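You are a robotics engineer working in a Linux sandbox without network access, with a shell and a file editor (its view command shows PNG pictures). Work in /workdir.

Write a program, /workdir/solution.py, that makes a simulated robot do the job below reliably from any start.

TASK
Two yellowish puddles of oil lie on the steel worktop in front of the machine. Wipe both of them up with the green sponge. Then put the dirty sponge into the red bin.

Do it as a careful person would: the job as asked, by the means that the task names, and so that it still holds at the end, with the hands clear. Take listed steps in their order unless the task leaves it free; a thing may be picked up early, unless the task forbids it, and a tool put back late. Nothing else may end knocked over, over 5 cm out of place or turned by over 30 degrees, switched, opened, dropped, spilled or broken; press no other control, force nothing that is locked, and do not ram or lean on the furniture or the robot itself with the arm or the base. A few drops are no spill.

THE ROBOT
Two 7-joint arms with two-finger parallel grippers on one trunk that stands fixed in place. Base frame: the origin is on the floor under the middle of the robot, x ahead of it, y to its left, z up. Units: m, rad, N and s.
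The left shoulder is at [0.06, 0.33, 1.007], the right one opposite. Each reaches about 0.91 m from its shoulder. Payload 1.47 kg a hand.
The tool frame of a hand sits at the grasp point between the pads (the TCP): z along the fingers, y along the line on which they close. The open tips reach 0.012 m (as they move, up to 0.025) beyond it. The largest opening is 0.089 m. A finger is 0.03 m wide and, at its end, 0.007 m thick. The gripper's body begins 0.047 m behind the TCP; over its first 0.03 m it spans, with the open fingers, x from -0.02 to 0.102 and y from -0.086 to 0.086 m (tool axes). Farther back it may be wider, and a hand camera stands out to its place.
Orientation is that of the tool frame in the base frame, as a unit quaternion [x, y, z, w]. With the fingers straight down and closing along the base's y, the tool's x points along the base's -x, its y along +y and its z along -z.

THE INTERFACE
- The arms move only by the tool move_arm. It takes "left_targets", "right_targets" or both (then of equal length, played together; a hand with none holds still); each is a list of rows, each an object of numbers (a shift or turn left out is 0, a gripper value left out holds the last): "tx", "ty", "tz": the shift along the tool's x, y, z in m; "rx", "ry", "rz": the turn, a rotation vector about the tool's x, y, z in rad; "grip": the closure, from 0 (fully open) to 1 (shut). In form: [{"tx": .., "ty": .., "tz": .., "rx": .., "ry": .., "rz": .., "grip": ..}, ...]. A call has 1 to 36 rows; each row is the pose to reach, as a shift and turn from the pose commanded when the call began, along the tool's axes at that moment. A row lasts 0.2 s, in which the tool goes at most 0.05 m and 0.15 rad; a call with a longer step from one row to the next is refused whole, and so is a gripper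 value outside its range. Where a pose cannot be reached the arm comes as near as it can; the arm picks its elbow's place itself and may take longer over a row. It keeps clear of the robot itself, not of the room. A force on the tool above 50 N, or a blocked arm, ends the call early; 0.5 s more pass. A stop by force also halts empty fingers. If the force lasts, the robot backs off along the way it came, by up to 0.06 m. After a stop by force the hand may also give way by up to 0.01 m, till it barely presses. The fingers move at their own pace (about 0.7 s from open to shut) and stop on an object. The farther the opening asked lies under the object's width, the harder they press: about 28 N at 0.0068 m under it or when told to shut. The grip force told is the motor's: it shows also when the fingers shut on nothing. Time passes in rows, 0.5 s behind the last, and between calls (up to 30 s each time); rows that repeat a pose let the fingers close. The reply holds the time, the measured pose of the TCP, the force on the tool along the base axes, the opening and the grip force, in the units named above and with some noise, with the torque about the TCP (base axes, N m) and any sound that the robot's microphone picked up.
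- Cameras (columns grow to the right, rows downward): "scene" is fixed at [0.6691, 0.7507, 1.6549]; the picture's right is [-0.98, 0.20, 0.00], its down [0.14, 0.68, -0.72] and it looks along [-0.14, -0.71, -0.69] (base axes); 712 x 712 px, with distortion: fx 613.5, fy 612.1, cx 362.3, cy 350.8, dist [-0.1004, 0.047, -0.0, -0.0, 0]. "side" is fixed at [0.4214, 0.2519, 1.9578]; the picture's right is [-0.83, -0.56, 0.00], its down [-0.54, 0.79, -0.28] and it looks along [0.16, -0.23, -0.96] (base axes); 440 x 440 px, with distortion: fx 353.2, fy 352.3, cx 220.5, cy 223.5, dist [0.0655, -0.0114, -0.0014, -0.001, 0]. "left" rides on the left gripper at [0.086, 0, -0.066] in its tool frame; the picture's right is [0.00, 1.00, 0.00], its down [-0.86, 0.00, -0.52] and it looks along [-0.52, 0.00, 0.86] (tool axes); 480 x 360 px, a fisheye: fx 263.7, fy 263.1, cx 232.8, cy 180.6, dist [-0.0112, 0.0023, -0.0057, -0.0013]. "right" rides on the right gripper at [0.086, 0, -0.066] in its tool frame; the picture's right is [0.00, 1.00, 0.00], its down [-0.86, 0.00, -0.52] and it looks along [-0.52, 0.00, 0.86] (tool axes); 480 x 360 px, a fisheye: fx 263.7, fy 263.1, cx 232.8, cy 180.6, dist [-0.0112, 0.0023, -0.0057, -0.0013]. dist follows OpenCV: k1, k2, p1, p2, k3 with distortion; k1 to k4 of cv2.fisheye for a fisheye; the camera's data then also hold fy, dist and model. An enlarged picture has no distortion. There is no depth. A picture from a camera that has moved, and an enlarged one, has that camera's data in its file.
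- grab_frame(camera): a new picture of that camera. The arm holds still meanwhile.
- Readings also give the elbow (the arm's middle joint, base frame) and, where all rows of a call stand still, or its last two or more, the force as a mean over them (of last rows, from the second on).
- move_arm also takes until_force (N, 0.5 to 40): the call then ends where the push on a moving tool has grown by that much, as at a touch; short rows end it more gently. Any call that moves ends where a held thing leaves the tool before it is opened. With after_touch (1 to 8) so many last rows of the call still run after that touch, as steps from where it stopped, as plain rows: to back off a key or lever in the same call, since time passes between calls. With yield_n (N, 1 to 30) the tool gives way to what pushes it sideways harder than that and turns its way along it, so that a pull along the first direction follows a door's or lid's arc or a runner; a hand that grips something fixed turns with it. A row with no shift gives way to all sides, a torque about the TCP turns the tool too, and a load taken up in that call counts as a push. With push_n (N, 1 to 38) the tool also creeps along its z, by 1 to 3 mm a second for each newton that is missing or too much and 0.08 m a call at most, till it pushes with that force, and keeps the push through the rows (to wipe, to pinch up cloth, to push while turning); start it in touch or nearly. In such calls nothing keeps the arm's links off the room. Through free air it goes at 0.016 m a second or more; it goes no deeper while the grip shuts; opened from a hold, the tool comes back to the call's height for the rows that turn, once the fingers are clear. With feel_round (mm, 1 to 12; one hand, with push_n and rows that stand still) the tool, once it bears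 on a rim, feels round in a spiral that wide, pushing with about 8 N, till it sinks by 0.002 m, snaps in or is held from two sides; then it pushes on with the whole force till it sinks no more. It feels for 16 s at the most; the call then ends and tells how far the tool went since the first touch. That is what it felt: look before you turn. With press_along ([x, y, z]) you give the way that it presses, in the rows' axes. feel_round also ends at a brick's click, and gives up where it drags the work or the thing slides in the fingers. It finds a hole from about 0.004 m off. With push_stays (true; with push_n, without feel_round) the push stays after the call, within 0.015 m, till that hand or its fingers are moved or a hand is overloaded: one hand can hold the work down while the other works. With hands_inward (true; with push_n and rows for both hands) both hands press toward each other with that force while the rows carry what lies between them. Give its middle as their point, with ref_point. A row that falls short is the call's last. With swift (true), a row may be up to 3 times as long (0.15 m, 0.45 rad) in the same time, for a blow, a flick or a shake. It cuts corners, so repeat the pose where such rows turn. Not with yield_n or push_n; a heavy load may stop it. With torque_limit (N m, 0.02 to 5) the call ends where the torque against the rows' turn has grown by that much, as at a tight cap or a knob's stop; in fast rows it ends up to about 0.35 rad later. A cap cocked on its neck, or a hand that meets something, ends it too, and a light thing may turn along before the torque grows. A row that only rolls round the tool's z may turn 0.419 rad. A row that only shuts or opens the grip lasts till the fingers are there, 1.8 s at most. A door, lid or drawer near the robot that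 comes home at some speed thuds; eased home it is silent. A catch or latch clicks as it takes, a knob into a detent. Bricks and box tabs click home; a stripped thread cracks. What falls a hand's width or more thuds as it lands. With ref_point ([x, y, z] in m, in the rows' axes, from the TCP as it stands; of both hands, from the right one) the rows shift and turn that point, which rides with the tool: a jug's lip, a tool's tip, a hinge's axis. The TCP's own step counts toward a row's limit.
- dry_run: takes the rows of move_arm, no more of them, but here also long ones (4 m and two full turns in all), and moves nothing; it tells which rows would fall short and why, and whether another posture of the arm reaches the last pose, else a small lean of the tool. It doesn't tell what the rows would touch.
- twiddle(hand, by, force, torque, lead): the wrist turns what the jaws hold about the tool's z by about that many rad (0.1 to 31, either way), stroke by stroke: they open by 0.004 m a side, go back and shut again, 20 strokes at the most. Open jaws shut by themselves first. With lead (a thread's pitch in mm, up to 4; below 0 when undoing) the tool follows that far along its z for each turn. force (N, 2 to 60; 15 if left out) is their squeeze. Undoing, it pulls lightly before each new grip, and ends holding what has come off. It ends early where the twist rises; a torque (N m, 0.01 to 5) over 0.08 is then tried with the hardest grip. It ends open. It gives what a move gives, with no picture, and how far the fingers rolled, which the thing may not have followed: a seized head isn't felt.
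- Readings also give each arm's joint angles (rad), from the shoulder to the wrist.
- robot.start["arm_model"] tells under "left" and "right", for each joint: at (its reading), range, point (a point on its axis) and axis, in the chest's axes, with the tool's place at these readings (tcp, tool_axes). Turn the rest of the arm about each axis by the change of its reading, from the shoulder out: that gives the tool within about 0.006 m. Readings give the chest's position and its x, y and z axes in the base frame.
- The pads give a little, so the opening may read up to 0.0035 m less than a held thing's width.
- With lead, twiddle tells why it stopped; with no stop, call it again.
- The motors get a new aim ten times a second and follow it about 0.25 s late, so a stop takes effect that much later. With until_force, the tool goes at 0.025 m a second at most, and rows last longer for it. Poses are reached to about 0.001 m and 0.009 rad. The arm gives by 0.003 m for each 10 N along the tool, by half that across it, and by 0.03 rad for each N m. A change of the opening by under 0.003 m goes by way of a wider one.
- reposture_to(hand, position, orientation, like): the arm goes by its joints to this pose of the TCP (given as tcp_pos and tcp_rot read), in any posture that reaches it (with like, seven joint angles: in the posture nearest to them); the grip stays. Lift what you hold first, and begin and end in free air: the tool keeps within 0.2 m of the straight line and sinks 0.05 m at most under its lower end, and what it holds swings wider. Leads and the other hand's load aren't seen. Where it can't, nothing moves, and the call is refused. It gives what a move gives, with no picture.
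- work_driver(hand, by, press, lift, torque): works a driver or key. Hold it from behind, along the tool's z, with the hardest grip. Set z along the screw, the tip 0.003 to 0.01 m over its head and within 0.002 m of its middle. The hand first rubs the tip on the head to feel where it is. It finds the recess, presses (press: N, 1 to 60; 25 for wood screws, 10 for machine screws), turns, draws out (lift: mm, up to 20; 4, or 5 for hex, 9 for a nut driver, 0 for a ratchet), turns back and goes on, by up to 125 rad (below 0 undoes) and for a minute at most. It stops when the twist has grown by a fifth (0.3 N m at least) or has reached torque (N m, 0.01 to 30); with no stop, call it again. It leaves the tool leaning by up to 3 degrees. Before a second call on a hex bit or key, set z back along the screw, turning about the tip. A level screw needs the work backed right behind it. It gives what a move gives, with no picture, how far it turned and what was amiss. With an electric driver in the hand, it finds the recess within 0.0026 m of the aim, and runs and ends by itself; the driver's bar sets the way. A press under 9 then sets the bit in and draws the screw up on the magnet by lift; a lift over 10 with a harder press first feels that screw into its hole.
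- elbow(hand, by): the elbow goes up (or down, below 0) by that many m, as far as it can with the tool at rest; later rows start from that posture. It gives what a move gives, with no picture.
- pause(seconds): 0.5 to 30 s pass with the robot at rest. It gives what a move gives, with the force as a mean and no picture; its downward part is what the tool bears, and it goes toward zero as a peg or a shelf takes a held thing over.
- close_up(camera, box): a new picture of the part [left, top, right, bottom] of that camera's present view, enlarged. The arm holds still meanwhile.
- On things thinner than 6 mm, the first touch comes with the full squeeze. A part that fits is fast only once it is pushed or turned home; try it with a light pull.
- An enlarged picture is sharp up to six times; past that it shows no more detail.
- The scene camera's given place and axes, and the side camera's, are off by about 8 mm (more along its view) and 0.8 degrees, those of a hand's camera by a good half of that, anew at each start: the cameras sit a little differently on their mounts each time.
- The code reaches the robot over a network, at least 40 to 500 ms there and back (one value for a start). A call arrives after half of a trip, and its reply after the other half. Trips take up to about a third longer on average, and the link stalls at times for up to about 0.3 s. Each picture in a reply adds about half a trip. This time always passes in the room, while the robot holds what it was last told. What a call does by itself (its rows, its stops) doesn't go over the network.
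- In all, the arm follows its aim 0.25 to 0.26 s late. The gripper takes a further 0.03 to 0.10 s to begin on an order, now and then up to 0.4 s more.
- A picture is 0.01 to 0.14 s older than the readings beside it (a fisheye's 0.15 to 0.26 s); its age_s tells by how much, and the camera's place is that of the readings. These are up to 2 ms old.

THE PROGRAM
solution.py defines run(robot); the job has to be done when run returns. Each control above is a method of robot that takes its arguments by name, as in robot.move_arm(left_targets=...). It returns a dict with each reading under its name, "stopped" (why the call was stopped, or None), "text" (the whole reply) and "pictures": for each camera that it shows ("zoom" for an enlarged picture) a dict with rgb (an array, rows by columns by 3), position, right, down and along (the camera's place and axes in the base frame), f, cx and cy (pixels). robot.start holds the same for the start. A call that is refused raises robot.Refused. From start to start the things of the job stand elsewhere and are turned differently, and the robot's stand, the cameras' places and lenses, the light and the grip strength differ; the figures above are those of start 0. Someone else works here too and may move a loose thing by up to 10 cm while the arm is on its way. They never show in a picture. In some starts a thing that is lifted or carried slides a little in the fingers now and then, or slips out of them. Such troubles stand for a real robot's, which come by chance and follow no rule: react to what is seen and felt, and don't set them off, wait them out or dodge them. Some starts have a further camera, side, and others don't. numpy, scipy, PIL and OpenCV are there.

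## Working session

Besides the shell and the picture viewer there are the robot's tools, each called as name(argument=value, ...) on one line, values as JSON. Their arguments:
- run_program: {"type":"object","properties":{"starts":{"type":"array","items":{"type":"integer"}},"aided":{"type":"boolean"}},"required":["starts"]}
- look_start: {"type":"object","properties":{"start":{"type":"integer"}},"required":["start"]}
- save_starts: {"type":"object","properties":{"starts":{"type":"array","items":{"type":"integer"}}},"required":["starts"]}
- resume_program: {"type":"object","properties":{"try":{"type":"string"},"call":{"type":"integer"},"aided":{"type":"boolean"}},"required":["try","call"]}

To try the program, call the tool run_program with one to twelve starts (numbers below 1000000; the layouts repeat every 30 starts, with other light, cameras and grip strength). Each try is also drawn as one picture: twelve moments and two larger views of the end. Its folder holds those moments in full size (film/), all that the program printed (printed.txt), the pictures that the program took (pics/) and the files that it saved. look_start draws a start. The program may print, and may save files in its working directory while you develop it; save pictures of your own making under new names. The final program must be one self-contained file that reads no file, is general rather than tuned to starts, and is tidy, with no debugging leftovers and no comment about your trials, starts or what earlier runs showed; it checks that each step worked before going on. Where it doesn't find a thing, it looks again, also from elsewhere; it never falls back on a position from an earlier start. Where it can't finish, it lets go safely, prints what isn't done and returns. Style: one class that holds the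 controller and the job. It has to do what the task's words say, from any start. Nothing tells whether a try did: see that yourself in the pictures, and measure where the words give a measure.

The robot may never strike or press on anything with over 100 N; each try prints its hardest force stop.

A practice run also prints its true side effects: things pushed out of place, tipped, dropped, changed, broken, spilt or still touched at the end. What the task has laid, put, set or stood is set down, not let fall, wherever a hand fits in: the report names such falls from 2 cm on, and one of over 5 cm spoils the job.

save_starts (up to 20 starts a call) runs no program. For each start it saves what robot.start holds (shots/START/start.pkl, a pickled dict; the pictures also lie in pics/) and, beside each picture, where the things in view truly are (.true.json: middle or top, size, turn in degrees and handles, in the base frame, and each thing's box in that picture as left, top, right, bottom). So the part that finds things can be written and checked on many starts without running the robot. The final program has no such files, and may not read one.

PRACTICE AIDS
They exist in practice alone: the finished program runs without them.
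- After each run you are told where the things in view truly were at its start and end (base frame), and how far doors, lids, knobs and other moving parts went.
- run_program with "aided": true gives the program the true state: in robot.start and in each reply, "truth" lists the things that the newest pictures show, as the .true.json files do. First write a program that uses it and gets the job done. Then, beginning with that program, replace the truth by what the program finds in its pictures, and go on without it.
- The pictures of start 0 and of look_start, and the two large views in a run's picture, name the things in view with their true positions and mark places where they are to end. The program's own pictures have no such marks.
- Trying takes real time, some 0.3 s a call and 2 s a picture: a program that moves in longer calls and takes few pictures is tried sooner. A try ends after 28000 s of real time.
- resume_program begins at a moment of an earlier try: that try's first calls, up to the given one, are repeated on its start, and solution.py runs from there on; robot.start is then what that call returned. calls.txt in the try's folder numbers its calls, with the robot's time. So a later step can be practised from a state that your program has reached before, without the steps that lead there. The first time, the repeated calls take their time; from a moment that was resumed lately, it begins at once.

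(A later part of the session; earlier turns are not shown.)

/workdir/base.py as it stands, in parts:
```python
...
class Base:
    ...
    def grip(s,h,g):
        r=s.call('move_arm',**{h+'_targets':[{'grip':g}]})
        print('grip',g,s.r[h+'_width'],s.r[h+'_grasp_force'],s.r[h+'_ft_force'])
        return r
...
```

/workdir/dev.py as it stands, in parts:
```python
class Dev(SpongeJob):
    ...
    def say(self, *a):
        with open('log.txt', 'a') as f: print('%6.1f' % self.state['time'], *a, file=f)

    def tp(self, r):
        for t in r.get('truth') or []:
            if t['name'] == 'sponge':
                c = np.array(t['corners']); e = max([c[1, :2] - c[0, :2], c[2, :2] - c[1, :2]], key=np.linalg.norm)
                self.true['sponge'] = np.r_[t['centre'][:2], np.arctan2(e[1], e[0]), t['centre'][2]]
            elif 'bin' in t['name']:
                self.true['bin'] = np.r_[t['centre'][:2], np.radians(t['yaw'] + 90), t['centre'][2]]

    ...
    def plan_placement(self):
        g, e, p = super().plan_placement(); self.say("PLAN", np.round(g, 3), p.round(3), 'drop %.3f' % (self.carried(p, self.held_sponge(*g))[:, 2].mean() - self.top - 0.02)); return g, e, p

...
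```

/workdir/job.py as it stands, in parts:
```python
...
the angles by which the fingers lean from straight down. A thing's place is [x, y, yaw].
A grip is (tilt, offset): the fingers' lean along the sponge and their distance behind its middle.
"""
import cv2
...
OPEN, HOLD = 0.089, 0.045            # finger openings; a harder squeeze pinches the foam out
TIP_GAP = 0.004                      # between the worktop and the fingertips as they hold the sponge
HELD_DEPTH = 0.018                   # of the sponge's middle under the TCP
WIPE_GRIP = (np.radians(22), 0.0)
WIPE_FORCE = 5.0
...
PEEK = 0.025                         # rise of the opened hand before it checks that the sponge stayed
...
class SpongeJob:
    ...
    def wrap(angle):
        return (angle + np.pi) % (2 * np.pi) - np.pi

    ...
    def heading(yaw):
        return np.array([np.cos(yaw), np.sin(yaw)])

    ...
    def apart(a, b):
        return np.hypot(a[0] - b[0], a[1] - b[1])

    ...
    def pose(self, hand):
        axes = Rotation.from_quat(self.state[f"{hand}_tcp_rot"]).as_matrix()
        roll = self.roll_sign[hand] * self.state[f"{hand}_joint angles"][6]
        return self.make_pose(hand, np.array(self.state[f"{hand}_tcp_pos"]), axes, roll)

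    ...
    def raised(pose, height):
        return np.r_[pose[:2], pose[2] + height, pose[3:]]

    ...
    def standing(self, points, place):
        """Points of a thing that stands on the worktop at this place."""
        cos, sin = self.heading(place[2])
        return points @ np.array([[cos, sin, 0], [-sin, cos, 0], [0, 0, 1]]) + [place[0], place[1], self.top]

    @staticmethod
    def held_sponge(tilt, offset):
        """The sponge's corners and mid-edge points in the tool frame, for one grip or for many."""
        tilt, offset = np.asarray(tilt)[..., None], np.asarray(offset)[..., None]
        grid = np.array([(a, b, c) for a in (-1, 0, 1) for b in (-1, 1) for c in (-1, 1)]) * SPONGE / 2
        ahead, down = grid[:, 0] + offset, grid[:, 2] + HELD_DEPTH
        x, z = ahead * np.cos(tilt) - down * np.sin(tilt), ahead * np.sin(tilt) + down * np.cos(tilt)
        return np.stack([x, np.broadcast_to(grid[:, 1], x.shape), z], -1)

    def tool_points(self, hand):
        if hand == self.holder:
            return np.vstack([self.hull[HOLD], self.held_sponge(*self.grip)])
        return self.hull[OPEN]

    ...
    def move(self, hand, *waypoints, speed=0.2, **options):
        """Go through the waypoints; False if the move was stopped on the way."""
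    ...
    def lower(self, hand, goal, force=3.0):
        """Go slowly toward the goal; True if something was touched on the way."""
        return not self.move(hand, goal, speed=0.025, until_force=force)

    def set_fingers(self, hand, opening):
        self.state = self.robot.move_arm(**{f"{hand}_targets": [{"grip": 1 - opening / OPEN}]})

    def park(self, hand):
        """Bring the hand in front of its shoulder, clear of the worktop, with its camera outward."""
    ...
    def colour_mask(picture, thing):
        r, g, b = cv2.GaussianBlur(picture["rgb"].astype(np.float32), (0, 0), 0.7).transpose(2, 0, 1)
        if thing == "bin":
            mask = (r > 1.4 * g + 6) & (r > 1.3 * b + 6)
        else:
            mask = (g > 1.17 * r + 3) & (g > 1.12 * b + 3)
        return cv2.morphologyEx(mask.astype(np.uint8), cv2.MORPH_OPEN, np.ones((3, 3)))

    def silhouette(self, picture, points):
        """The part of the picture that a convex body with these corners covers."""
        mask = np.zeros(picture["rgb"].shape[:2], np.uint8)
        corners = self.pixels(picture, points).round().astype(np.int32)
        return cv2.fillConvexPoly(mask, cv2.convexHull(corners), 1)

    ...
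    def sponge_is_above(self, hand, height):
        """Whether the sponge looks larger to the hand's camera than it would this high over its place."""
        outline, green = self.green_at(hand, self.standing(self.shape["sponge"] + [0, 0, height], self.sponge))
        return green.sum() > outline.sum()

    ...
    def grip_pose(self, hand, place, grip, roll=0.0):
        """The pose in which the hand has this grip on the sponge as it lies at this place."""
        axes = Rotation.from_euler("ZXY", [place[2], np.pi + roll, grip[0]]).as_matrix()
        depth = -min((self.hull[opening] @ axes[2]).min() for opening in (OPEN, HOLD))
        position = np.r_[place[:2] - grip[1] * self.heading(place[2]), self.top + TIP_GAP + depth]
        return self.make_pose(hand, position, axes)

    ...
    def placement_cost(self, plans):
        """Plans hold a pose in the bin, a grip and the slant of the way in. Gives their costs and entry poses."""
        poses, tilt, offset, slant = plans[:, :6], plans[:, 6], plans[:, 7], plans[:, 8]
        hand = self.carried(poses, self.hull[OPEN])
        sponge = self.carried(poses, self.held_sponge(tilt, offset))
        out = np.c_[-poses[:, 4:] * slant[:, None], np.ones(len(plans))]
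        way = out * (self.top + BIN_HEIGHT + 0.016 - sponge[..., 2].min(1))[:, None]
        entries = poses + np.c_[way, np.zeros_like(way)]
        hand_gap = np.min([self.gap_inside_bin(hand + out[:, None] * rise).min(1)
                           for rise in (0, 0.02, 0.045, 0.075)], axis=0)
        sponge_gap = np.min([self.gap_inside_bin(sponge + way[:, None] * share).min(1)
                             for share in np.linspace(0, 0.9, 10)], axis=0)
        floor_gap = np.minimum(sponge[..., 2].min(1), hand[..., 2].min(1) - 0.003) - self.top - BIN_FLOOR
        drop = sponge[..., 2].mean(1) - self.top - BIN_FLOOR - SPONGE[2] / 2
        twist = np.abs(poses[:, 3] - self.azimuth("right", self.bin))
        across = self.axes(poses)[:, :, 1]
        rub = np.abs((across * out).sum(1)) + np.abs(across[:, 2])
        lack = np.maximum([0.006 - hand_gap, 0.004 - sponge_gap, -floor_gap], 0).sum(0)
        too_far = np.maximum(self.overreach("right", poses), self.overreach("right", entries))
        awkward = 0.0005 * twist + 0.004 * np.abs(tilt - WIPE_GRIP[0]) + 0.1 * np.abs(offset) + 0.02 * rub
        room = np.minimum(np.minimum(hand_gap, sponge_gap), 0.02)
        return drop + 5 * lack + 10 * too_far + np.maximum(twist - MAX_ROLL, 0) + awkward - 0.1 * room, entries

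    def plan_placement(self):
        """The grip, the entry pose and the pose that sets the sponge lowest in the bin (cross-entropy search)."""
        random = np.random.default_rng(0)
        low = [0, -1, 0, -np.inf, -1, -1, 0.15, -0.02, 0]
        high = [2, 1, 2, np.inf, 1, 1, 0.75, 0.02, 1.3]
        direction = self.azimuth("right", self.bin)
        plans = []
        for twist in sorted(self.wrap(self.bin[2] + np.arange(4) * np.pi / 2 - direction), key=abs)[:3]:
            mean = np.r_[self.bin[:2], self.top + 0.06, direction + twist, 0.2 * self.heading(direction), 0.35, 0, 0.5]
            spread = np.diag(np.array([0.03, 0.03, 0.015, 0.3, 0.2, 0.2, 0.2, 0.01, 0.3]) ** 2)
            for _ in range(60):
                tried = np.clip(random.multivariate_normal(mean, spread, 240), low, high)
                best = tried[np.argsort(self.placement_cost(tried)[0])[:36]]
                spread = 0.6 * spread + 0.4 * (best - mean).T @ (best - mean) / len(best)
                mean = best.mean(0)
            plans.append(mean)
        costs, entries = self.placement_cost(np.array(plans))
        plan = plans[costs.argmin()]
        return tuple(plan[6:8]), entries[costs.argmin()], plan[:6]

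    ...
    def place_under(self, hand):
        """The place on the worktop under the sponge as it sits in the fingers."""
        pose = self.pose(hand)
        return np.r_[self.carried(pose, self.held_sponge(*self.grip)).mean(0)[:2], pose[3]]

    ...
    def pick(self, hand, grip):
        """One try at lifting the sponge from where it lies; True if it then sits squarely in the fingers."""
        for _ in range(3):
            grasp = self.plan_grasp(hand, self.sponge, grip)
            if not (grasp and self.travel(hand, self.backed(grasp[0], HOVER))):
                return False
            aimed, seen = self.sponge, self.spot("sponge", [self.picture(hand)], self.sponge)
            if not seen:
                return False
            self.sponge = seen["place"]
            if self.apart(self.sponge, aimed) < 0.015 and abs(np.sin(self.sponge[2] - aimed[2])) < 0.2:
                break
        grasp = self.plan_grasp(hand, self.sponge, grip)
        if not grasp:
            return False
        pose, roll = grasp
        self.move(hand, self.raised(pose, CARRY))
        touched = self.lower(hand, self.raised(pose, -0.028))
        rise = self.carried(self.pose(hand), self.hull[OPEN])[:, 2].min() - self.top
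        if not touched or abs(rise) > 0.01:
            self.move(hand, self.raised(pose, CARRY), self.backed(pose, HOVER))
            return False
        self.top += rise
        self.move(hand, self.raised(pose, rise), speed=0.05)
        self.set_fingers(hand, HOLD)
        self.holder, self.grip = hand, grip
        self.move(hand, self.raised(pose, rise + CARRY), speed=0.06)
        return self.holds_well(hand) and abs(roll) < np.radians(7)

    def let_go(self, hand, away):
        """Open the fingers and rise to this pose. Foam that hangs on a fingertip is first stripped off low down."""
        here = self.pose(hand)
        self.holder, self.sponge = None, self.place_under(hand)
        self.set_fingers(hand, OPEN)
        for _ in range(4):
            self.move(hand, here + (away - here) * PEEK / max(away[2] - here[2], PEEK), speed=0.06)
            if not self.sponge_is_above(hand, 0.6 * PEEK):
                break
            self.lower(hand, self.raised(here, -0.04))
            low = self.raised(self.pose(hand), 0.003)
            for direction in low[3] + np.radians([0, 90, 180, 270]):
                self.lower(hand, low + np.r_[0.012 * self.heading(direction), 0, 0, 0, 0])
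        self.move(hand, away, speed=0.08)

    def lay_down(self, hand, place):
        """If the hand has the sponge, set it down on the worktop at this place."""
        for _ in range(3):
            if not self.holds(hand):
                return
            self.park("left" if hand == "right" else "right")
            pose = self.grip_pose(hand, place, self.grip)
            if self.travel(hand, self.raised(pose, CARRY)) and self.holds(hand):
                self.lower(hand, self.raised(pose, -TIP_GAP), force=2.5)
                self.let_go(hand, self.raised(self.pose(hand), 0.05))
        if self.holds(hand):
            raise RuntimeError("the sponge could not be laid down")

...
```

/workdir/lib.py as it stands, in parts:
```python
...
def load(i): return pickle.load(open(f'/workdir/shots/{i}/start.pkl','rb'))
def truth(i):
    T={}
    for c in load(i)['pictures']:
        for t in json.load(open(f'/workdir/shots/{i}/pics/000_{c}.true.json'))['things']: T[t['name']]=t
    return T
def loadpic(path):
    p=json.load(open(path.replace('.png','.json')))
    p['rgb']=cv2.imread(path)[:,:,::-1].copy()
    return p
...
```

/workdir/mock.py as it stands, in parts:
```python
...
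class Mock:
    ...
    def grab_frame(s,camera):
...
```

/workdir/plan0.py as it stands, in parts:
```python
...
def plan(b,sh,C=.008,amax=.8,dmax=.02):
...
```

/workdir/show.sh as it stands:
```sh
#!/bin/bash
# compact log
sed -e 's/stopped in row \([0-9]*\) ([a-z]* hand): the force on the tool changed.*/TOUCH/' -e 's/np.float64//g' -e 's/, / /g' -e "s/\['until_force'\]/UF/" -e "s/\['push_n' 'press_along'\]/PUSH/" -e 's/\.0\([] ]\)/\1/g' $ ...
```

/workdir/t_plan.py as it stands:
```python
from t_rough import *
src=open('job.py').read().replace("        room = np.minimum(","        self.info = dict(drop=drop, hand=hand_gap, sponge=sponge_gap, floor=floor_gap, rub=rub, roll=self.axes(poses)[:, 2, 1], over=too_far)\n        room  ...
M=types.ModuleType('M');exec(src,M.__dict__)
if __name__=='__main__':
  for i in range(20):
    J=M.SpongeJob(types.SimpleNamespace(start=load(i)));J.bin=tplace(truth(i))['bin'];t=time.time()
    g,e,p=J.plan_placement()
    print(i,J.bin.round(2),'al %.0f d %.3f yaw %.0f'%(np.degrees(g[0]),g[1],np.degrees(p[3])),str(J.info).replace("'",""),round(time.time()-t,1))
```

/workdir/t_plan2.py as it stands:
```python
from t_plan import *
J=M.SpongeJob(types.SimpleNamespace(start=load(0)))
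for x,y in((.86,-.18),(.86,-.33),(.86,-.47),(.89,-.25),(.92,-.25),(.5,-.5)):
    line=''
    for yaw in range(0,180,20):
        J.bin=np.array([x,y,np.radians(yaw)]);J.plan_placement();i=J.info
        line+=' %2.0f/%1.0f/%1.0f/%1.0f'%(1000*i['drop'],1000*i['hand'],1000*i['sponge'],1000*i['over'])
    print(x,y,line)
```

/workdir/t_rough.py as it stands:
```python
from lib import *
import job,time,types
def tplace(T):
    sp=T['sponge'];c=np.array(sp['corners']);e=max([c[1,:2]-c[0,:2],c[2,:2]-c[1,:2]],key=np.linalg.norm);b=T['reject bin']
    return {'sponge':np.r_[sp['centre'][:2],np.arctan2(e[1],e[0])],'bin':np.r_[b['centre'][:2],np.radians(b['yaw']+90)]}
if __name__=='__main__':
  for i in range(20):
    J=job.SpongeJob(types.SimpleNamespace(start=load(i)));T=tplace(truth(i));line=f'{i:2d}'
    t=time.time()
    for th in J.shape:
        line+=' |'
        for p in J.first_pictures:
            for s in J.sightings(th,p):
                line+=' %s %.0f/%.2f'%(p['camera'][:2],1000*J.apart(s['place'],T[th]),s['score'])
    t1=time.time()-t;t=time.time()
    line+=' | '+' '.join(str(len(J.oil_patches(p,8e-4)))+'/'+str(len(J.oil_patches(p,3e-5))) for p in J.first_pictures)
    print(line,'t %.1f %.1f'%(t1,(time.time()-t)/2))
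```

View /workdir/m1.png

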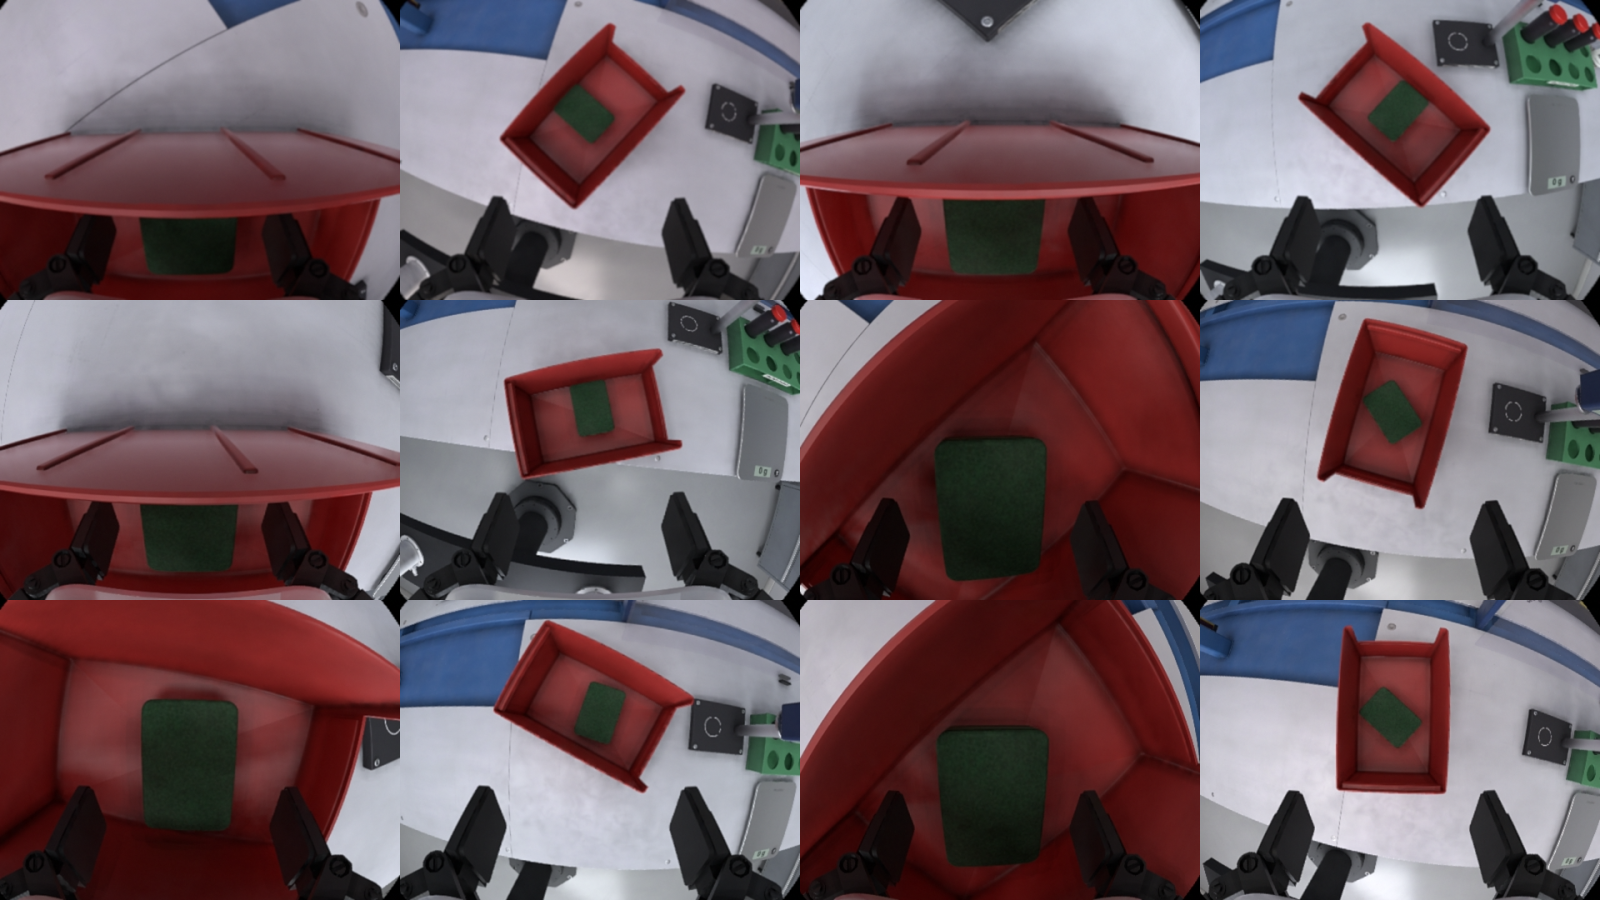

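```bash
cd /workdir; cp job.py job_v3.py; python3 - <<'EOF'
s=open('job.py').read()
def rep(a,b,n=1):
    global s
    assert s.count(a)==n,(a,s.count(a))
    s=s.replace(a,b)
rep("""A grip is (tilt, offset): the fingers' lean along the sponge and their distance behind its middle.
""","""A grip is (tilt, offset, rise): the fingers' lean along the sponge, their distance behind its middle
and their height over the deepest hold.
""")
rep("WIPE_GRIP = (np.radians(22), 0.0)","WIPE_GRIP = (np.radians(22), 0.0, 0.0)")
rep("    def held_sponge(tilt, offset):","    def held_sponge(grip):")
rep("""        tilt, offset = np.asarray(tilt)[..., None], np.asarray(offset)[..., None]
""","""        tilt, offset, rise = np.asarray(grip).T[..., None]
""")
rep("grid[:, 2] + HELD_DEPTH\n","grid[:, 2] + HELD_DEPTH + rise\n")
s=s.replace("self.held_sponge(*self.grip)","self.held_sponge(self.grip)")
rep("self.top + TIP_GAP + depth]","self.top + TIP_GAP + depth + grip[2]]")
rep("poses, tilt, offset, slant = plans[:, :6], plans[:, 6], plans[:, 7], plans[:, 8]","poses, grips, slant = plans[:, :6], plans[:, 6:9], plans[:, 9]")
rep("self.held_sponge(tilt, offset))","self.held_sponge(grips))")
rep("0.004 * np.abs(tilt - WIPE_GRIP[0]) + 0.1 * np.abs(offset) + 0.02 * rub","np.abs(grips - WIPE_GRIP) @ [0.004, 0.1, 0.7] + 0.02 * rub")
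rep("0.15, -0.02, 0]","0.15, -0.02, 0, 0]")
rep("0.75, 0.02, 1.3]","0.75, 0.02, 0.008, 1.3]")
rep("""            mean = np.r_[self.bin[:2], self.top + 0.06, direction + twist, 0.2 * self.heading(direction), 0.35, 0, 0.5]
""","""            lean = 0.2 * self.heading(direction)
            mean = np.r_[self.bin[:2], self.top + 0.06, direction + twist, lean, WIPE_GRIP, 0.5]
""")
rep("0.2, 0.01, 0.3]) ** 2)","0.2, 0.01, 0.004, 0.3]) ** 2)")
rep("tuple(plan[6:8])","plan[6:9]")
rep("touched = self.lower(hand, self.raised(pose, -0.028))","touched = self.lower(hand, self.raised(pose, -0.028 - grip[2]))")
open('job.py','w').write(s)
EOF
sed -i 's/d %.3f yaw %.0f.%(np.degrees(g\[0\]),g\[1\],/d %.3f rise %.3f yaw %.0f'"'"'%(np.degrees(g[0]),g[1],g[2],/' t_plan.py; python3 t_plan.py; python3 t_plan2.py; cat runs/010_*/log.txt | grep "CYCLE" | grep "roll -\?0 " | awk '{print $7,$9,$11,$13}' | sort | head -40 | column -c 150
```

```text
0 [ 0.76 -0.26  3.93] al 19 d -0.014 rise 0.000 yaw -45 {drop: 0.0, hand: 0.006, sponge: 0.005, floor: 0.0, rub: 0.0, roll: -0.0, over: 0.0} 1.7
1 [ 0.83 -0.23  4.71] al 33 d 0.020 rise 0.007 yaw 0 {drop: 0.014, hand: 0.006, sponge: 0.004, floor: 0.0, rub: 0.0, roll: 0.0, over: 0.0} 1.6
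2 [ 0.86 -0.27  1.15] al 28 d 0.020 rise 0.008 yaw -13 {drop: 0.023, hand: 0.006, sponge: 0.004, floor: 0.017, rub: 0.0, roll: -0.0, over: 0.0} 1.5
3 [ 0.85 -0.22 -0.14] al 24 d -0.010 rise 0.000 yaw 42 {drop: 0.005, hand: 0.006, sponge: 0.004, floor: 0.0, rub: 0.26, roll: 0.17, over: 0.0} 1.5
4 [ 0.72 -0.32  3.56] al 19 d -0.014 rise 0.000 yaw -66 {drop: 0.0, hand: 0.006, sponge: 0.005, floor: 0.0, rub: 0.0, roll: 0.0, over: 0.0} 1.5
5 [ 0.86 -0.31  2.81] al 22 d -0.011 rise 0.000 yaw 32 {drop: 0.004, hand: 0.006, sponge: 0.004, floor: 0.0, rub: 0.188, roll: 0.123, over: 0.0} 1.5
6 [ 0.61 -0.46  1.85] al 19 d -0.015 rise 0.000 yaw 16 {drop: 0.0, hand: 0.006, sponge: 0.006, floor: 0.0, rub: 0.0, roll: -0.0, over: 0.0} 1.4
7 [ 0.76 -0.19 -0.28] al 19 d -0.015 rise 0.000 yaw 74 {drop: 0.0, hand: 0.006, sponge: 0.006, floor: 0.0, rub: 0.0, roll: -0.0, over: 0.0} 1.6
8 [ 0.82 -0.18  3.32] al 19 d -0.009 rise 0.000 yaw 60 {drop: 0.003, hand: 0.006, sponge: 0.004, floor: 0.0, rub: 0.145, roll: 0.105, over: 0.0} 1.3
9 [ 0.84 -0.27  2.91] al 18 d -0.010 rise 0.000 yaw 37 {drop: 0.002, hand: 0.006, sponge: 0.004, floor: 0.0, rub: 0.101, roll: 0.072, over: 0.0} 1.5
10 [ 0.7  -0.25  0.35] al 19 d -0.015 rise 0.000 yaw -70 {drop: 0.0, hand: 0.006, sponge: 0.005, floor: 0.0, rub: 0.0, roll: 0.0, over: 0.0} 1.3
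11 [ 0.73 -0.35  0.68] al 19 d -0.014 rise 0.000 yaw -51 {drop: 0.0, hand: 0.006, sponge: 0.005, floor: 0.0, rub: 0.0, roll: 0.0, over: 0.0} 1.5
12 [ 0.61 -0.33  1.87] al 19 d -0.014 rise 0.000 yaw 17 {drop: 0.0, hand: 0.006, sponge: 0.005, floor: 0.0, rub: 0.0, roll: -0.0, over: 0.0} 1.5
13 [ 0.71 -0.18  2.64] al 19 d -0.014 rise 0.000 yaw 61 {drop: 0.0, hand: 0.006, sponge: 0.005, floor: 0.0, rub: 0.0, roll: 0.0, over: 0.0} 1.6
14 [ 0.65 -0.37  3.93] al 19 d -0.014 rise 0.000 yaw -45 {drop: 0.0, hand: 0.006, sponge: 0.005, floor: 0.0, rub: 0.0, roll: -0.0, over: 0.0} 1.3
15 [ 0.61 -0.27  1.31] al 19 d -0.014 rise 0.000 yaw -15 {drop: 0.0, hand: 0.006, sponge: 0.005, floor: 0.0, rub: 0.0, roll: 0.0, over: 0.0} 1.8
16 [ 0.56 -0.45 -1.47] al 19 d -0.015 rise 0.000 yaw 6 {drop: 0.0, hand: 0.006, sponge: 0.006, floor: 0.0, rub: 0.0, roll: 0.0, over: 0.0} 1.4
17 [ 0.56 -0.27  1.88] al 19 d -0.015 rise 0.000 yaw 18 {drop: 0.0, hand: 0.006, sponge: 0.006, floor: 0.0, rub: 0.0, roll: -0.0, over: 0.0} 1.5
18 [ 0.78 -0.18 -1.27] al 22 d 0.020 rise 0.000 yaw 16 {drop: 0.011, hand: 0.006, sponge: 0.006, floor: 0.0, rub: 0.0, roll: -0.0, over: 0.0} 1.5
19 [ 0.61 -0.26  3.94] al 19 d -0.014 rise 0.000 yaw -44 {drop: 0.0, hand: 0.006, sponge: 0.005, floor: 0.0, rub: 0.0, roll: -0.0, over: 0.0} 1.6
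0.86 -0.18   8/6/4/0  8/6/6/0  8/6/4/0 23/6/4/0 27/6/4/0 26/6/4/0 26/6/4/0 20/6/5/0  8/6/5/0
0.86 -0.33   8/6/4/0  5/6/4/0  6/6/4/0 23/6/4/0 21/6/4/0 21/6/4/0 23/6/4/0  6/6/4/0  5/6/4/0
0.86 -0.47   8/6/6/0  8/6/4/0 15/6/6/0 26/6/4/0 25/6/4/0 26/6/4/0 15/6/6/0  8/6/4/0  8/6/6/0
0.89 -0.25  18/6/5/0 17/6/5/0 28/6/6/0 37/6/4/0 33/6/4/0 33/6/4/0 35/6/4/0 34/6/5/0 19/6/5/0
0.92 -0.25  52/6/4/0 45/6/4/0 48/6/6/0 52/6/4/0 46/6/4/0 47/6/6/0 49/6/6/0 52/6/6/0 45/6/4/0
0.5 -0.5   0/6/5/0  0/6/5/0  0/6/6/0  0/6/5/0  0/6/5/0  0/6/6/0  0/6/5/0  0/6/5/0  0/6/5/0bash: column: command not found
```

```bash
cd /workdir; ls runs/011_*/pics/000_side.png | wc -l; cat runs/010_*/log.txt | grep "CYCLE" | grep "roll -\?0 " | awk '{printf "%s/%s/%s/%s  ", $7,$9,$11,$13}' ; echo; python3 - <<'EOF'
s=open('job.py').read()
a=s.index("    def let_go(self, hand, away):");b=s.index("    def lay_down(self, hand, place):")
s=s[:a]+'''    def let_go(self, hand, away):
        """Open the fingers and rise to this pose, looking on the way whether the sponge stays behind."""
        here = self.pose(hand)
        self.holder, self.sponge = None, self.place_under(hand)
        self.set_fingers(hand, OPEN)
        stages = [here + (away - here) * PEEK / max(away[2] - here[2], PEEK), away]
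        for _ in range(4):
            for stage in stages:
                self.move(hand, stage, speed=0.07)
                if self.sponge_is_above(hand, 0.6 * (stage[2] - here[2])):
                    self.strip_off(hand, here)
                    break
            else:
                return
        self.move(hand, away, speed=0.07)

    def strip_off(self, hand, pose):
        """Free foam that hangs on a fingertip: lower the open fingers from this pose to the ground and stir."""
        self.lower(hand, pose)
        self.lower(hand, self.raised(pose, -0.04))
        low = self.raised(self.pose(hand), 0.003)
        for direction in low[3] + np.radians([0, 90, 180, 270]):
            self.lower(hand, low + np.r_[0.012 * self.heading(direction), 0, 0, 0, 0])

'''+s[b:]
open('job.py','w').write(s)
d=open('dev.py').read()
d=d.replace("held_sponge(*self.grip)","held_sponge(self.grip)").replace("held_sponge(*g)","held_sponge(g)")
open('dev.py','w').write(d)
EOF
cat > t_inbin.py <<'EOF'
import glob,types
from lib import *
import job
from t_rough import tplace
G=job.SpongeJob(types.SimpleNamespace(start=load(2)))
for d in sorted(glob.glob('runs/011_*')):
    i=int(d.split('start')[1])%30;b=tplace(truth(i))['bin']
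    p=loadpic(sorted(glob.glob(d+'/pics/*_right.png'))[-2]);p['camera']='right'
    mouth=G.silhouette(p,G.standing(G.shape['bin'][16:],b));whole=G.silhouette(p,G.standing(G.shape['sponge'],b)).sum()
    g=G.colour_mask(p,'sponge');m=(g&mouth)>0
    print(d,round(m.sum()/whole,2),np.median(p['rgb'][m],axis=0))
EOF
python3 t_inbin.py
```

```text
12
0.008/0.040/0.016/5.1  0.008/0.045/0.014/4.7  0.000/0.045/0.004/6.7  0.008/0.045/0.015/4.5  0.008/0.045/0.013/4.4  0.000/0.045/0.003/6.2  0.008/0.045/0.014/4.4  0.004/0.040/0.011/7.1  0.000/0.045/0.004/6.9  0.000/0.045/0.004/6.7  0.004/0.040/0.013/7.0  0.000/0.040/0.005/7.7  0.000/0.040/0.009/7.4  0.000/0.040/0.005/8.0  0.008/0.045/0.014/5.0  0.008/0.045/0.014/4.9  0.008/0.045/0.014/4.1  0.004/0.045/0.009/5.5  0.008/0.040/0.015/5.3  0.000/0.040/0.006/8.1  0.008/0.045/0.015/4.3  0.008/0.045/0.015/5.1  0.000/0.045/0.006/6.5  0.000/0.040/0.005/8.2  0.000/0.045/0.004/6.5  0.008/0.045/0.013/4.6  0.004/0.040/0.011/6.6  0.008/0.045/0.013/4.7  0.000/0.040/0.006/7.6  0.004/0.040/0.013/6.6  0.008/0.040/0.016/5.8  0.004/0.045/0.009/5.5  0.000/0.040/0.005/8.3  0.004/0.045/0.008/5.9  
runs/011_start1003 0.84 [40. 60. 44.]
runs/011_start125 0.81 [33. 50. 35.]
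runs/011_start13 0.78 [36. 53. 38.]
runs/011_start14 0.81 [38. 57. 42.]
runs/011_start15 0.82 [42. 62. 44.]
runs/011_start158 0.85 [37. 54. 38.]
runs/011_start16 0.79 [60. 83. 58.]
runs/011_start17 0.79 [36. 54. 39.]
runs/011_start18 0.8 [51. 74. 53.]
runs/011_start33 0.88 [34. 51. 35.]
runs/011_start61 0.85 [30. 45. 32.]
runs/011_start92 0.87 [36. 53. 38.]
```

```bash
cd /workdir; cat > stress2.py <<'EOF'


def run(robot):
    J = Dev(robot); h = 'left'
    J.tp(robot.start); J.bin = J.true['bin'][:3]
    seed = int(abs(J.true['sponge'][0] * 1e4 + J.bin[0] * 1e5)); rng = np.random.default_rng(seed)
    def peek():
        r = robot.grab_frame(camera=h); J.tp(r); J.n += 1
        return J.true['sponge']
    J.park('left')
    J.sponge = J.true['sponge'][:3]
    home = np.r_[max(min(J.sponge[0], 0.70), 0.55), 0.30, 0.0]
    J.pick(h, WIPE_GRIP)
    J.lay_down(h, home)
    for k in range(12):
        t = peek()
        if abs(t[3] - 0.836) > 0.005 or J.apart(t, home) > 0.06: J.say('LOST', t); break
        roll = np.radians(rng.choice([12, 15, 20]) * rng.choice([-1, 1]))
        place = np.r_[t[:2], J.wrap(2 * t[2]) / 2]
        pose = J.grip_pose(h, place, WIPE_GRIP, roll)
        J.move(h, J.raised(pose, 0.04), pose, speed=0.1)
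        J.set_fingers(h, HOLD); J.holder, J.grip = h, WIPE_GRIP
        J.move(h, J.raised(pose, 0.035), speed=0.08)
        J.lay_down(h, home)
        t = peek()
        J.say('CYCLE', k, 'roll %.0f' % np.degrees(roll), 'CLINGS' if t[3] > 0.843 else 'free', t.round(3))
EOF
cat job.py dev.py stress2.py > solution.py
```

```text
(no output)
```

run_program(starts=[4,10,11,15,17], aided=true)

```text
start 4: the program ran to its end; ended at 204 s after 182 calls; force stops 0; side effects: sponge was laid on the spill, not wiped over it; picture: runs/012_start4/film.png
truly, at the start (base frame, m): sponge middle [0.793, 0.372, 0.836]; reject bin middle [0.715, -0.317, 0.882], turned 114.0 degrees
truly, at the end (base frame, m): sponge middle [0.699, 0.304, 0.836]; reject bin middle [0.715, -0.317, 0.882], turned 114.0 degrees; red cap middle [0.611, 0.679, 0.83], turned -90.0 degrees; reset button middle [0.826, 0.682, 0.883], slid to -0.0 (shut 0.0, open 0.004); red cap middle [0.658, 0.705, 0.83], turned -90.0 degrees; cap tray middle [0.635, 0.725, 0.829], turned -90.0 degrees; red cap middle [0.611, 0.725, 0.83], turned -90.0 degrees; emergency stop button middle [0.907, 0.69, 0.905], slid to 0.0 (shut 0.0, open 0.008)
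truly, parts that move: reset button slides from 0 (shut) to 4 (open) mm: -0 at the start, -0 to -0 on the way, -0 at the end; emergency stop button slides from 0 (shut) to 8 (open) mm: 0 at the start, 0 to 0 on the way, 0 at the end; cycle button slides from 0 (shut) to 4 (open) mm: -0 at the start, -0 to -0 on the way, -0 at the end; fill button slides from 0 (shut) to 4 (open) mm: -0 at the start, -0 to -0 on the way, -0 at the end; dose dial turns from 0 (shut) to 90 (open) degrees: 0 at the start, 0 to 0 on the way, 0 at the end; head up button slides from 0 (shut) to 4 (open) mm: -0 at the start, -0 to -0 on the way, -0 at the end

start 10: the program ran to its end; ended at 190 s after 170 calls; force stops 0; side effects: sponge was laid on the spill, not wiped over it; picture: runs/012_start10/film.png
truly, at the start (base frame, m): sponge middle [0.572, 0.332, 0.836]; reject bin middle [0.7, -0.252, 0.882], turned -70.0 degrees
truly, at the end (base frame, m): sponge middle [0.576, 0.294, 0.836]; reject bin middle [0.7, -0.252, 0.882], turned -70.0 degrees; red cap middle [0.561, 0.629, 0.83], turned -90.0 degrees; red cap middle [0.608, 0.655, 0.83], turned -90.0 degrees; red cap middle [0.561, 0.675, 0.83], turned -90.0 degrees; cap tray middle [0.585, 0.675, 0.829], turned -90.0 degrees; reset button middle [0.776, 0.632, 0.883], slid to -0.0 (shut 0.0, open 0.004); red cap middle [0.608, 0.701, 0.83], turned -90.0 degrees; red cap middle [0.561, 0.721, 0.83], turned -90.0 degrees; cycle button middle [0.776, 0.68, 0.883], slid to -0.0 (shut 0.0, open 0.004); emergency stop button middle [0.857, 0.64, 0.905], slid to 0.0 (shut 0.0, open 0.008); gauge plunger middle [0.8, -0.5, 1.096], slid to -0.0 (shut 0.0, open 0.045)
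truly, parts that move: reset button slides from 0 (shut) to 4 (open) mm: -0 at the start, -0 to -0 on the way, -0 at the end; cycle button slides from 0 (shut) to 4 (open) mm: -0 at the start, -0 to -0 on the way, -0 at the end; emergency stop button slides from 0 (shut) to 8 (open) mm: 0 at the start, 0 to 0 on the way, 0 at the end; fill button slides from 0 (shut) to 4 (open) mm: -0 at the start, -0 to -0 on the way, -0 at the end; gauge plunger slides from 0 (shut) to 45 (open) mm: -0 at the start, -0 to -0 on the way, -0 at the end

start 11: the program ran to its end; ended at 250 s after 202 calls; force stops 0; side effects: none; picture: runs/012_start11/film.png
truly, at the start (base frame, m): sponge middle [0.724, 0.437, 0.836]; reject bin middle [0.731, -0.353, 0.882], turned -51.0 degrees
truly, at the end (base frame, m): sponge middle [0.701, 0.295, 0.836]; reject bin middle [0.731, -0.353, 0.882], turned -51.0 degrees; red cap middle [0.661, 0.679, 0.83], turned -90.0 degrees; red cap middle [0.708, 0.705, 0.83], turned -90.0 degrees; reset button middle [0.876, 0.682, 0.883], slid to -0.0 (shut 0.0, open 0.004); red cap middle [0.661, 0.725, 0.83], turned -90.0 degrees; cap tray middle [0.685, 0.725, 0.829], turned -90.0 degrees
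truly, parts that move: reset button slides from 0 (shut) to 4 (open) mm: -0 at the start, -0 to -0 on the way, -0 at the end; cycle button slides from 0 (shut) to 4 (open) mm: -0 at the start, -0 to -0 on the way, -0 at the end; emergency stop button slides from 0 (shut) to 8 (open) mm: 0 at the start, 0 to 0 on the way, 0 at the end; fill button slides from 0 (shut) to 4 (open) mm: -0 at the start, -0 to -0 on the way, -0 at the end; dose dial turns from 0 (shut) to 90 (open) degrees: 0 at the start, 0 to 0 on the way, 0 at the end; head up button slides from 0 (shut) to 4 (open) mm: -0 at the start, -0 to -0 on the way, -0 at the end

start 15: the program ran to its end; ended at 305 s after 190 calls; force stops 0; side effects: sponge was laid on the spill, not wiped over it; sponge was let fall 3 cm into its place; picture: runs/012_start15/film.png
truly, at the start (base frame, m): sponge middle [0.589, 0.321, 0.836]; reject bin middle [0.611, -0.27, 0.882], turned -15.0 degrees
truly, at the end (base frame, m): sponge middle [0.594, 0.28, 0.836]; reject bin middle [0.611, -0.27, 0.882], turned -15.0 degrees
truly, parts that move: reset button slides from 0 (shut) to 4 (open) mm: -0 at the start, -0 to -0 on the way, -0 at the end; cycle button slides from 0 (shut) to 4 (open) mm: -0 at the start, -0 to -0 on the way, -0 at the end

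start 17: the program ran to its end; ended at 225 s after 169 calls; force stops 0; side effects: none; picture: runs/012_start17/film.png
truly, at the start (base frame, m): sponge middle [0.559, 0.314, 0.836]; reject bin middle [0.563, -0.268, 0.882], turned 18.0 degrees
truly, at the end (base frame, m): sponge middle [0.559, 0.306, 0.836]; reject bin middle [0.563, -0.268, 0.882], turned 18.0 degrees; red cap middle [0.561, 0.679, 0.83], turned -90.0 degrees; red cap middle [0.608, 0.705, 0.83], turned -90.0 degrees; red cap middle [0.561, 0.725, 0.83], turned -90.0 degrees; cap tray middle [0.585, 0.725, 0.829], turned -90.0 degrees; gauge plunger middle [0.8, -0.45, 1.096], slid to -0.0 (shut 0.0, open 0.045); reset button middle [0.776, 0.682, 0.883], slid to -0.0 (shut 0.0, open 0.004)
truly, parts that move: reset button slides from 0 (shut) to 4 (open) mm: -0 at the start, -0 to -0 on the way, -0 at the end; gauge plunger slides from 0 (shut) to 45 (open) mm: -0 at the start, -0 to -0 on the way, -0 at the end
```

```bash
cd /workdir; for d in runs/012_*; do echo "$d: $(grep -E 'ABOVE|CYCLE|LOST' $d/log.txt | awk '{ if($2=="ABOVE") printf "%s ",$5; else printf "[%s %s] ",$5,$6}')"; done; ./show.sh 012_start15 | grep -n -B12 -A14 "ratio 1\.[0-9]* " | head -70 | cut -c1-150
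```

```text
runs/012_start10: 0.80 0.67 1.17 0.78 0.67 [15 free] 0.82 [-20 free] 0.81 0.69 [12 free] 0.81 0.69 [15 free] 0.81 0.69 [-15 free] 0.82 0.69 [12 free] 0.81 0.69 [-20 free] 0.92 [20 free] 0.82 0.69 [-15 free] 1.21 0.77 0.67 [15 free] 0.82 0.70 [20 free] 0.83 0.70 [12 free] 
runs/012_start11: 0.83 0.70 0.84 0.71 [-12 free] 0.84 0.71 [20 free] 1.22 0.86 0.72 [-15 free] 0.83 0.71 [15 free] 1.19 0.87 0.73 [-12 free] 1.21 0.87 0.73 [-12 free] 0.90 [-20 free] 1.18 0.80 0.68 [12 free] 1.19 0.86 0.72 [-12 free] 0.71 [20 free] 1.22 0.87 0.73 [-12 free] 0.84 0.71 [15 free] 
runs/012_start15: 0.81 0.68 0.82 0.71 [15 free] 0.81 0.69 [-15 free] 0.82 0.69 [15 free] 0.82 0.70 [20 free] 0.83 0.70 [-20 free] 1.17 0.79 0.67 [12 free] 1.15 0.85 0.72 [-20 free] 0.81 0.69 [-15 free] 1.18 0.84 0.71 [-12 free] 1.19 0.86 0.72 [-12 free] 0.82 0.70 [12 free] 0.70 [-20 free] 
runs/012_start17: 0.85 0.70 1.25 0.84 0.71 [12 free] 0.70 [-20 free] 0.88 0.74 [20 free] 0.87 0.73 [-15 free] 0.75 [-20 free] 0.74 [-20 free] 0.84 0.71 [-12 free] 1.25 0.83 0.70 [12 free] 0.88 0.74 [20 free] 0.99 [20 free] 1.25 0.82 0.69 [12 free] 0.86 0.73 [-15 free] 
runs/012_start4: 0.84 0.71 0.88 0.74 [-20 free] 0.87 0.73 [-15 free] 1.29 0.82 0.70 [15 free] 0.87 0.74 [12 free] 1.30 0.89 0.75 [-15 free] 0.88 0.74 [-15 free] 0.87 0.74 [-15 free] 0.86 0.74 [15 free] 0.88 0.74 [-15 free] 1.26 0.83 0.71 [15 free] 0.87 0.74 [15 free] 0.99 [20 free] 
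69- 124.6  move l [0.59 0.302 0.896 0.006 0.38 0.003] off [0 2 -0] 0 F [0.1 0.1 -0.3] w 0.0891 0.1  
70- 124.6 ABOVE 0.015 ratio 0.83 pic 22
71- 126.8  move l [0.589 0.299 0.92 0.006 0.384 0.003] off [-1 -1 -1] 0 F [0.6 0.1 -0.9] w 0.0891 0  
72- 126.8 ABOVE 0.030 ratio 0.70 pic 23
73- 126.8 CYCLE 4 roll -20 free [ 0.592  0.306 -3.108  0.836]
74- 131.2  move l [0.592 0.306 0.856 -0.01 0.38 0.21] off [0 0 -0] 0 F [0.2 0.3 -0.5] w 0.0891 0  
75- 132.8  fingers left 0.045 0.0467 6.2 [-0.9 0.4 2.7] 
76- 134.6  move l [0.591 0.306 0.892 -0.01 0.382 0.212] off [-1 0 1] 0 F [-0.1 0.9 0.4] w 0.0465 4.8  
77- 136.3  move l [0.59 0.3 0.885 0.008 0.38 -0.002] off [1 0 -1] 0.01 F [-0.7 -1.1 -0.8] w 0.0465 4.5  
78- 138.5  move l [0.59 0.3 0.866 -0.004 0.382 0.003] off [1 0 18] 0 F [0.2 -0.1 1.2] w 0.0465 4.9 UF TOUCH
79- 140.3  fingers left 0.089 0.0886 0.1 [0.8 -0.9 -0.7] 
80- 141.9  move l [0.589 0.299 0.891 -0.004 0.382 0.003] off [-1 -1 -0] 0 F [0.1 -1.2 1.1] w 0.0886 0  
81: 141.9 ABOVE 0.015 ratio 1.17 pic 26
82- 144.9  move l [0.59 0.302 0.865 -0.004 0.382 0.003] off [1 2 -0] 0 F [0.4 -0.4 -0.2] w 0.0886 0.1 UF 
83- 147.5  move l [0.59 0.3 0.837 -0.004 0.382 0.001] off [0 -1 11] 0 F [1 0.4 1.1] w 0.0886 0.2 UF TOUCH
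84- 149.3  move l [0.602 0.3 0.841 -0.004 0.382 0.003] off [-0 0 1] 0 F [0.3 -0.5 -0.1] w 0.0886 0 UF 
85- 151.3  move l [0.591 0.312 0.841 -0.002 0.38 -0.004] off [1 1 1] 0.01 F [0.5 0 0] w 0.0886 0.1 UF 
86- 153.3  move l [0.577 0.299 0.839 -0.004 0.382 0.003] off [-1 -1 -1] 0 F [0.1 0 0.6] w 0.0886 0 UF 
87- 155.3  move l [0.591 0.289 0.84 -0.004 0.382 0.003] off [1 1 -0] 0 F [-0.2 0.8 0] w 0.0886 0.1 UF 
88- 157.3  move l [0.59 0.298 0.892 -0.004 0.382 0.003] off [0 -2 1] 0 F [-0.3 -0.5 -0.2] w 0.0886 0.1  
89- 157.3 ABOVE 0.015 ratio 0.79 pic 27
90- 159.7  move l [0.589 0.3 0.916 -0.004 0.382 0.003] off [-1 0 -0] 0 F [-0.5 -0.2 0.1] w 0.0886 0.1  
91- 159.7 ABOVE 0.030 ratio 0.67 pic 28
92- 159.7 CYCLE 5 roll 12 free [0.582 0.3   3.142 0.836]
93- 164.2  move l [0.584 0.301 0.859 0.072 0.395 -0.33] off [2 1 -1] 0 F [0.5 -0.2 0.8] w 0.0886 0.1  
94- 165.8  fingers left 0.045 0.0464 4.2 [0.4 0.8 2.3] 
95- 167.6  move l [0.582 0.299 0.892 0.064 0.383 -0.331] off [-0 -1 -2] 0.01 F [-0.4 -0.3 -0.9] w 0.0461 3.3  
96- 169.4  move l [0.588 0.299 0.887 0.002 0.387 -0.004] off [-1 -1 1] 0 F [0 -0.6 -0.5] w 0.0461 2.7  
97- 171.6  move l [0.589 0.301 0.871 0.004 0.389 -0.003] off [0 1 24] 0 F [0.4 0.2 1.1] w 0.0466 3.4 UF TOUCH
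98- 173.1  fingers left 0.089 0.0888 0.1 [-0.6 -0.3 -0.1] 
99- 174.8  move l [0.589 0.302 0.897 0.004 0.389 -0.005] off [-0 1 1] 0 F [0 0.1 -0.4] w 0.0888 0  
100: 174.8 ABOVE 0.015 ratio 1.15 pic 31
101- 177.8  move l [0.59 0.3 0.872 0.002 0.389 0.002] off [0 -0 0] 0.01 F [0.3 0.2 -0.2] w 0.0888 0 UF 
102- 180.8  move l [0.589 0.3 0.837 0.004 0.387 -0.003] off [0 -1 6] 0 F [-0.6 -0.3 0.8] w 0.0888 0.1 UF TOUCH
103- 182.5  move l [0.601 0.3 0.839 0.004 0.387 -0.005] off [-1 0 -1] 0 F [0.8 -0.6 -0.3] w 0.0888 0.1 UF 
104- 184.5  move l [0.59 0.313 0.842 0.004 0.387 -0.005] off [1 1 1] 0 F [0.5 0.2 0.7] w 0.0888 0.1 UF 
105- 186.5  move l [0.578 0.299 0.84 0.002 0.389 0.004] off [0 -1 -0] 0.01 F [0.3 0.6 0.1] w 0.0888 0.1 UF 
106- 188.5  move l [0.589 0.287 0.839 0.004 0.387 -0.003] off [-1 -1 -1] 0 F [0.2 -0.6 0.1] w 0.0888 0 UF 
107- 190.8  move l [0.589 0.302 0.897 0.004 0.387 -0.005] off [-0 2 0] 0 F [-0.4 0 -0.6] w 0.0888 0.1  
108- 190.8 ABOVE 0.015 ratio 0.85 pic 32
109- 193.1  move l [0.589 0.301 0.921 0.004 0.389 -0.005] off [-0 1 0] 0 F [-0.6 -0.1 0.4] w 0.0888 0  
110- 193.1 ABOVE 0.030 ratio 0.72 pic 33
111- 193.1 CYCLE 6 roll -20 free [0.597 0.299 3.13  0.836]
112- 197.7  move l [0.598 0.298 0.858 0.039 0.387 -0.257] off [1 -1 -0] 0 F [0.5 -0.1 -0.1] w 0.0888 0.1  
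113- 199.4  fingers left 0.045 0.0469 5.7 [-0.3 -0.3 3.4] 
114- 201.3  move l [0.596 0.298 0.892 0.041 0.38 -0.252] off [-0 -1 -1] 0 F [0.1 -0.3 -0.9] w 0.0463 4.3  
--
118- 208.5  move l [0.59 0.301 0.892 -0.004 0.389 -0.001] off [1 1 -0] 0 F [-0.4 0 0.9] w 0.0889 0.1  
119- 208.5 ABOVE 0.015 ratio 0.81 pic 36
120- 210.8  move l [0.591 0.3 0.917 -0.004 0.389 -0.001] off [1 -0 -0] 0 F [-0.2 -0.9 -0.7] w 0.0889 0  
121- 210.8 ABOVE 0.030 ratio 0.69 pic 37
122- 210.8 CYCLE 7 roll -15 free [0.588 0.304 3.142 0.836]
123- 215.1  move l [0.588 0.304 0.856 0.045 0.381 -0.197] off [0 -1 -1] 0.01 F [-1 -0.6 0.9] w 0.0889 0  
124- 216.7  fingers left 0.045 0.0466 5.8 [0.1 1.3 3.2] 
125- 218.5  move l [0.587 0.303 0.891 0.039 0.385 -0.198] off [-1 -1 -1] 0 F [1 -0.4 -0.2] w 0.0462 4.7  
126- 220.1  move l [0.589 0.3 0.886 -0 0.387 -0.004] off [0 0 -0] 0 F [0.4 0.9 -0.9] w 0.0462 4.8  
127- 222.4  move l [0.59 0.3 0.865 -0 0.378 -0.002] off [1 0 18] 0.01 F [0.3 -0.2 0.8] w 0.0466 5.6 UF TOUCH
128- 224  fingers left 0.089 0.0888 0 [-0.4 0.7 -0.4] 
129- 225.7  move l [0.59 0.3 0.89 0 0.378 -0.004] off [-0 -0 0] 0 F [-0.7 0.2 0.8] w 0.0888 0  
130: 225.7 ABOVE 0.015 ratio 1.18 pic 40
131- 228.8  move l [0.589 0.3 0.864 -0.002 0.38 0.004] off [-1 -0 -1] 0.01 F [-0.4 0.3 0] w 0.0888 0 UF 
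132- 231.2  move l [0.591 0.301 0.837 0 0.376 0] off [1 1 12] 0 F [0.4 0.2 1.1] w 0.0888 0.3 UF TOUCH
133- 233  move l [0.602 0.301 0.84 -0 0.376 -0.002] off [-1 0 0] 0 F [-0.1 0.1 -0.2] w 0.0888 0.1 UF 
134- 235  move l [0.591 0.312 0.84 -0 0.378 -0.002] off [-0 -1 0] 0 F [-0.5 -0.2 0.5] w 0.0888 0 UF 
135- 237  move l [0.579 0.302 0.84 -0 0.378 -0.002] off [-0 1 -0] 0 F [-0.4 0 -0.7] w 0.0888 0.1 UF 
136- 239  move l [0.592 0.289 0.84 -0 0.374 0.004] off [0 -0 0] 0 F [0 -1 -1.1] w 0.0888 0.1 UF 
137- 241  move l [0.59 0.3 0.891 -0 0.376 0.004] off [-0 -0 0] 0.01 F [0.2 0 0.5] w 0.0888 0  
138- 241 ABOVE 0.015 ratio 0.84 pic 41
139- 243.4  move l [0.59 0.3 0.914 0 0.38 -0.004] off [-0 -0 -1] 0 F [-0.3 -0.6 0.1] w 0.0888 0.1  
140- 243.4 ABOVE 0.030 ratio 0.71 pic 42
```

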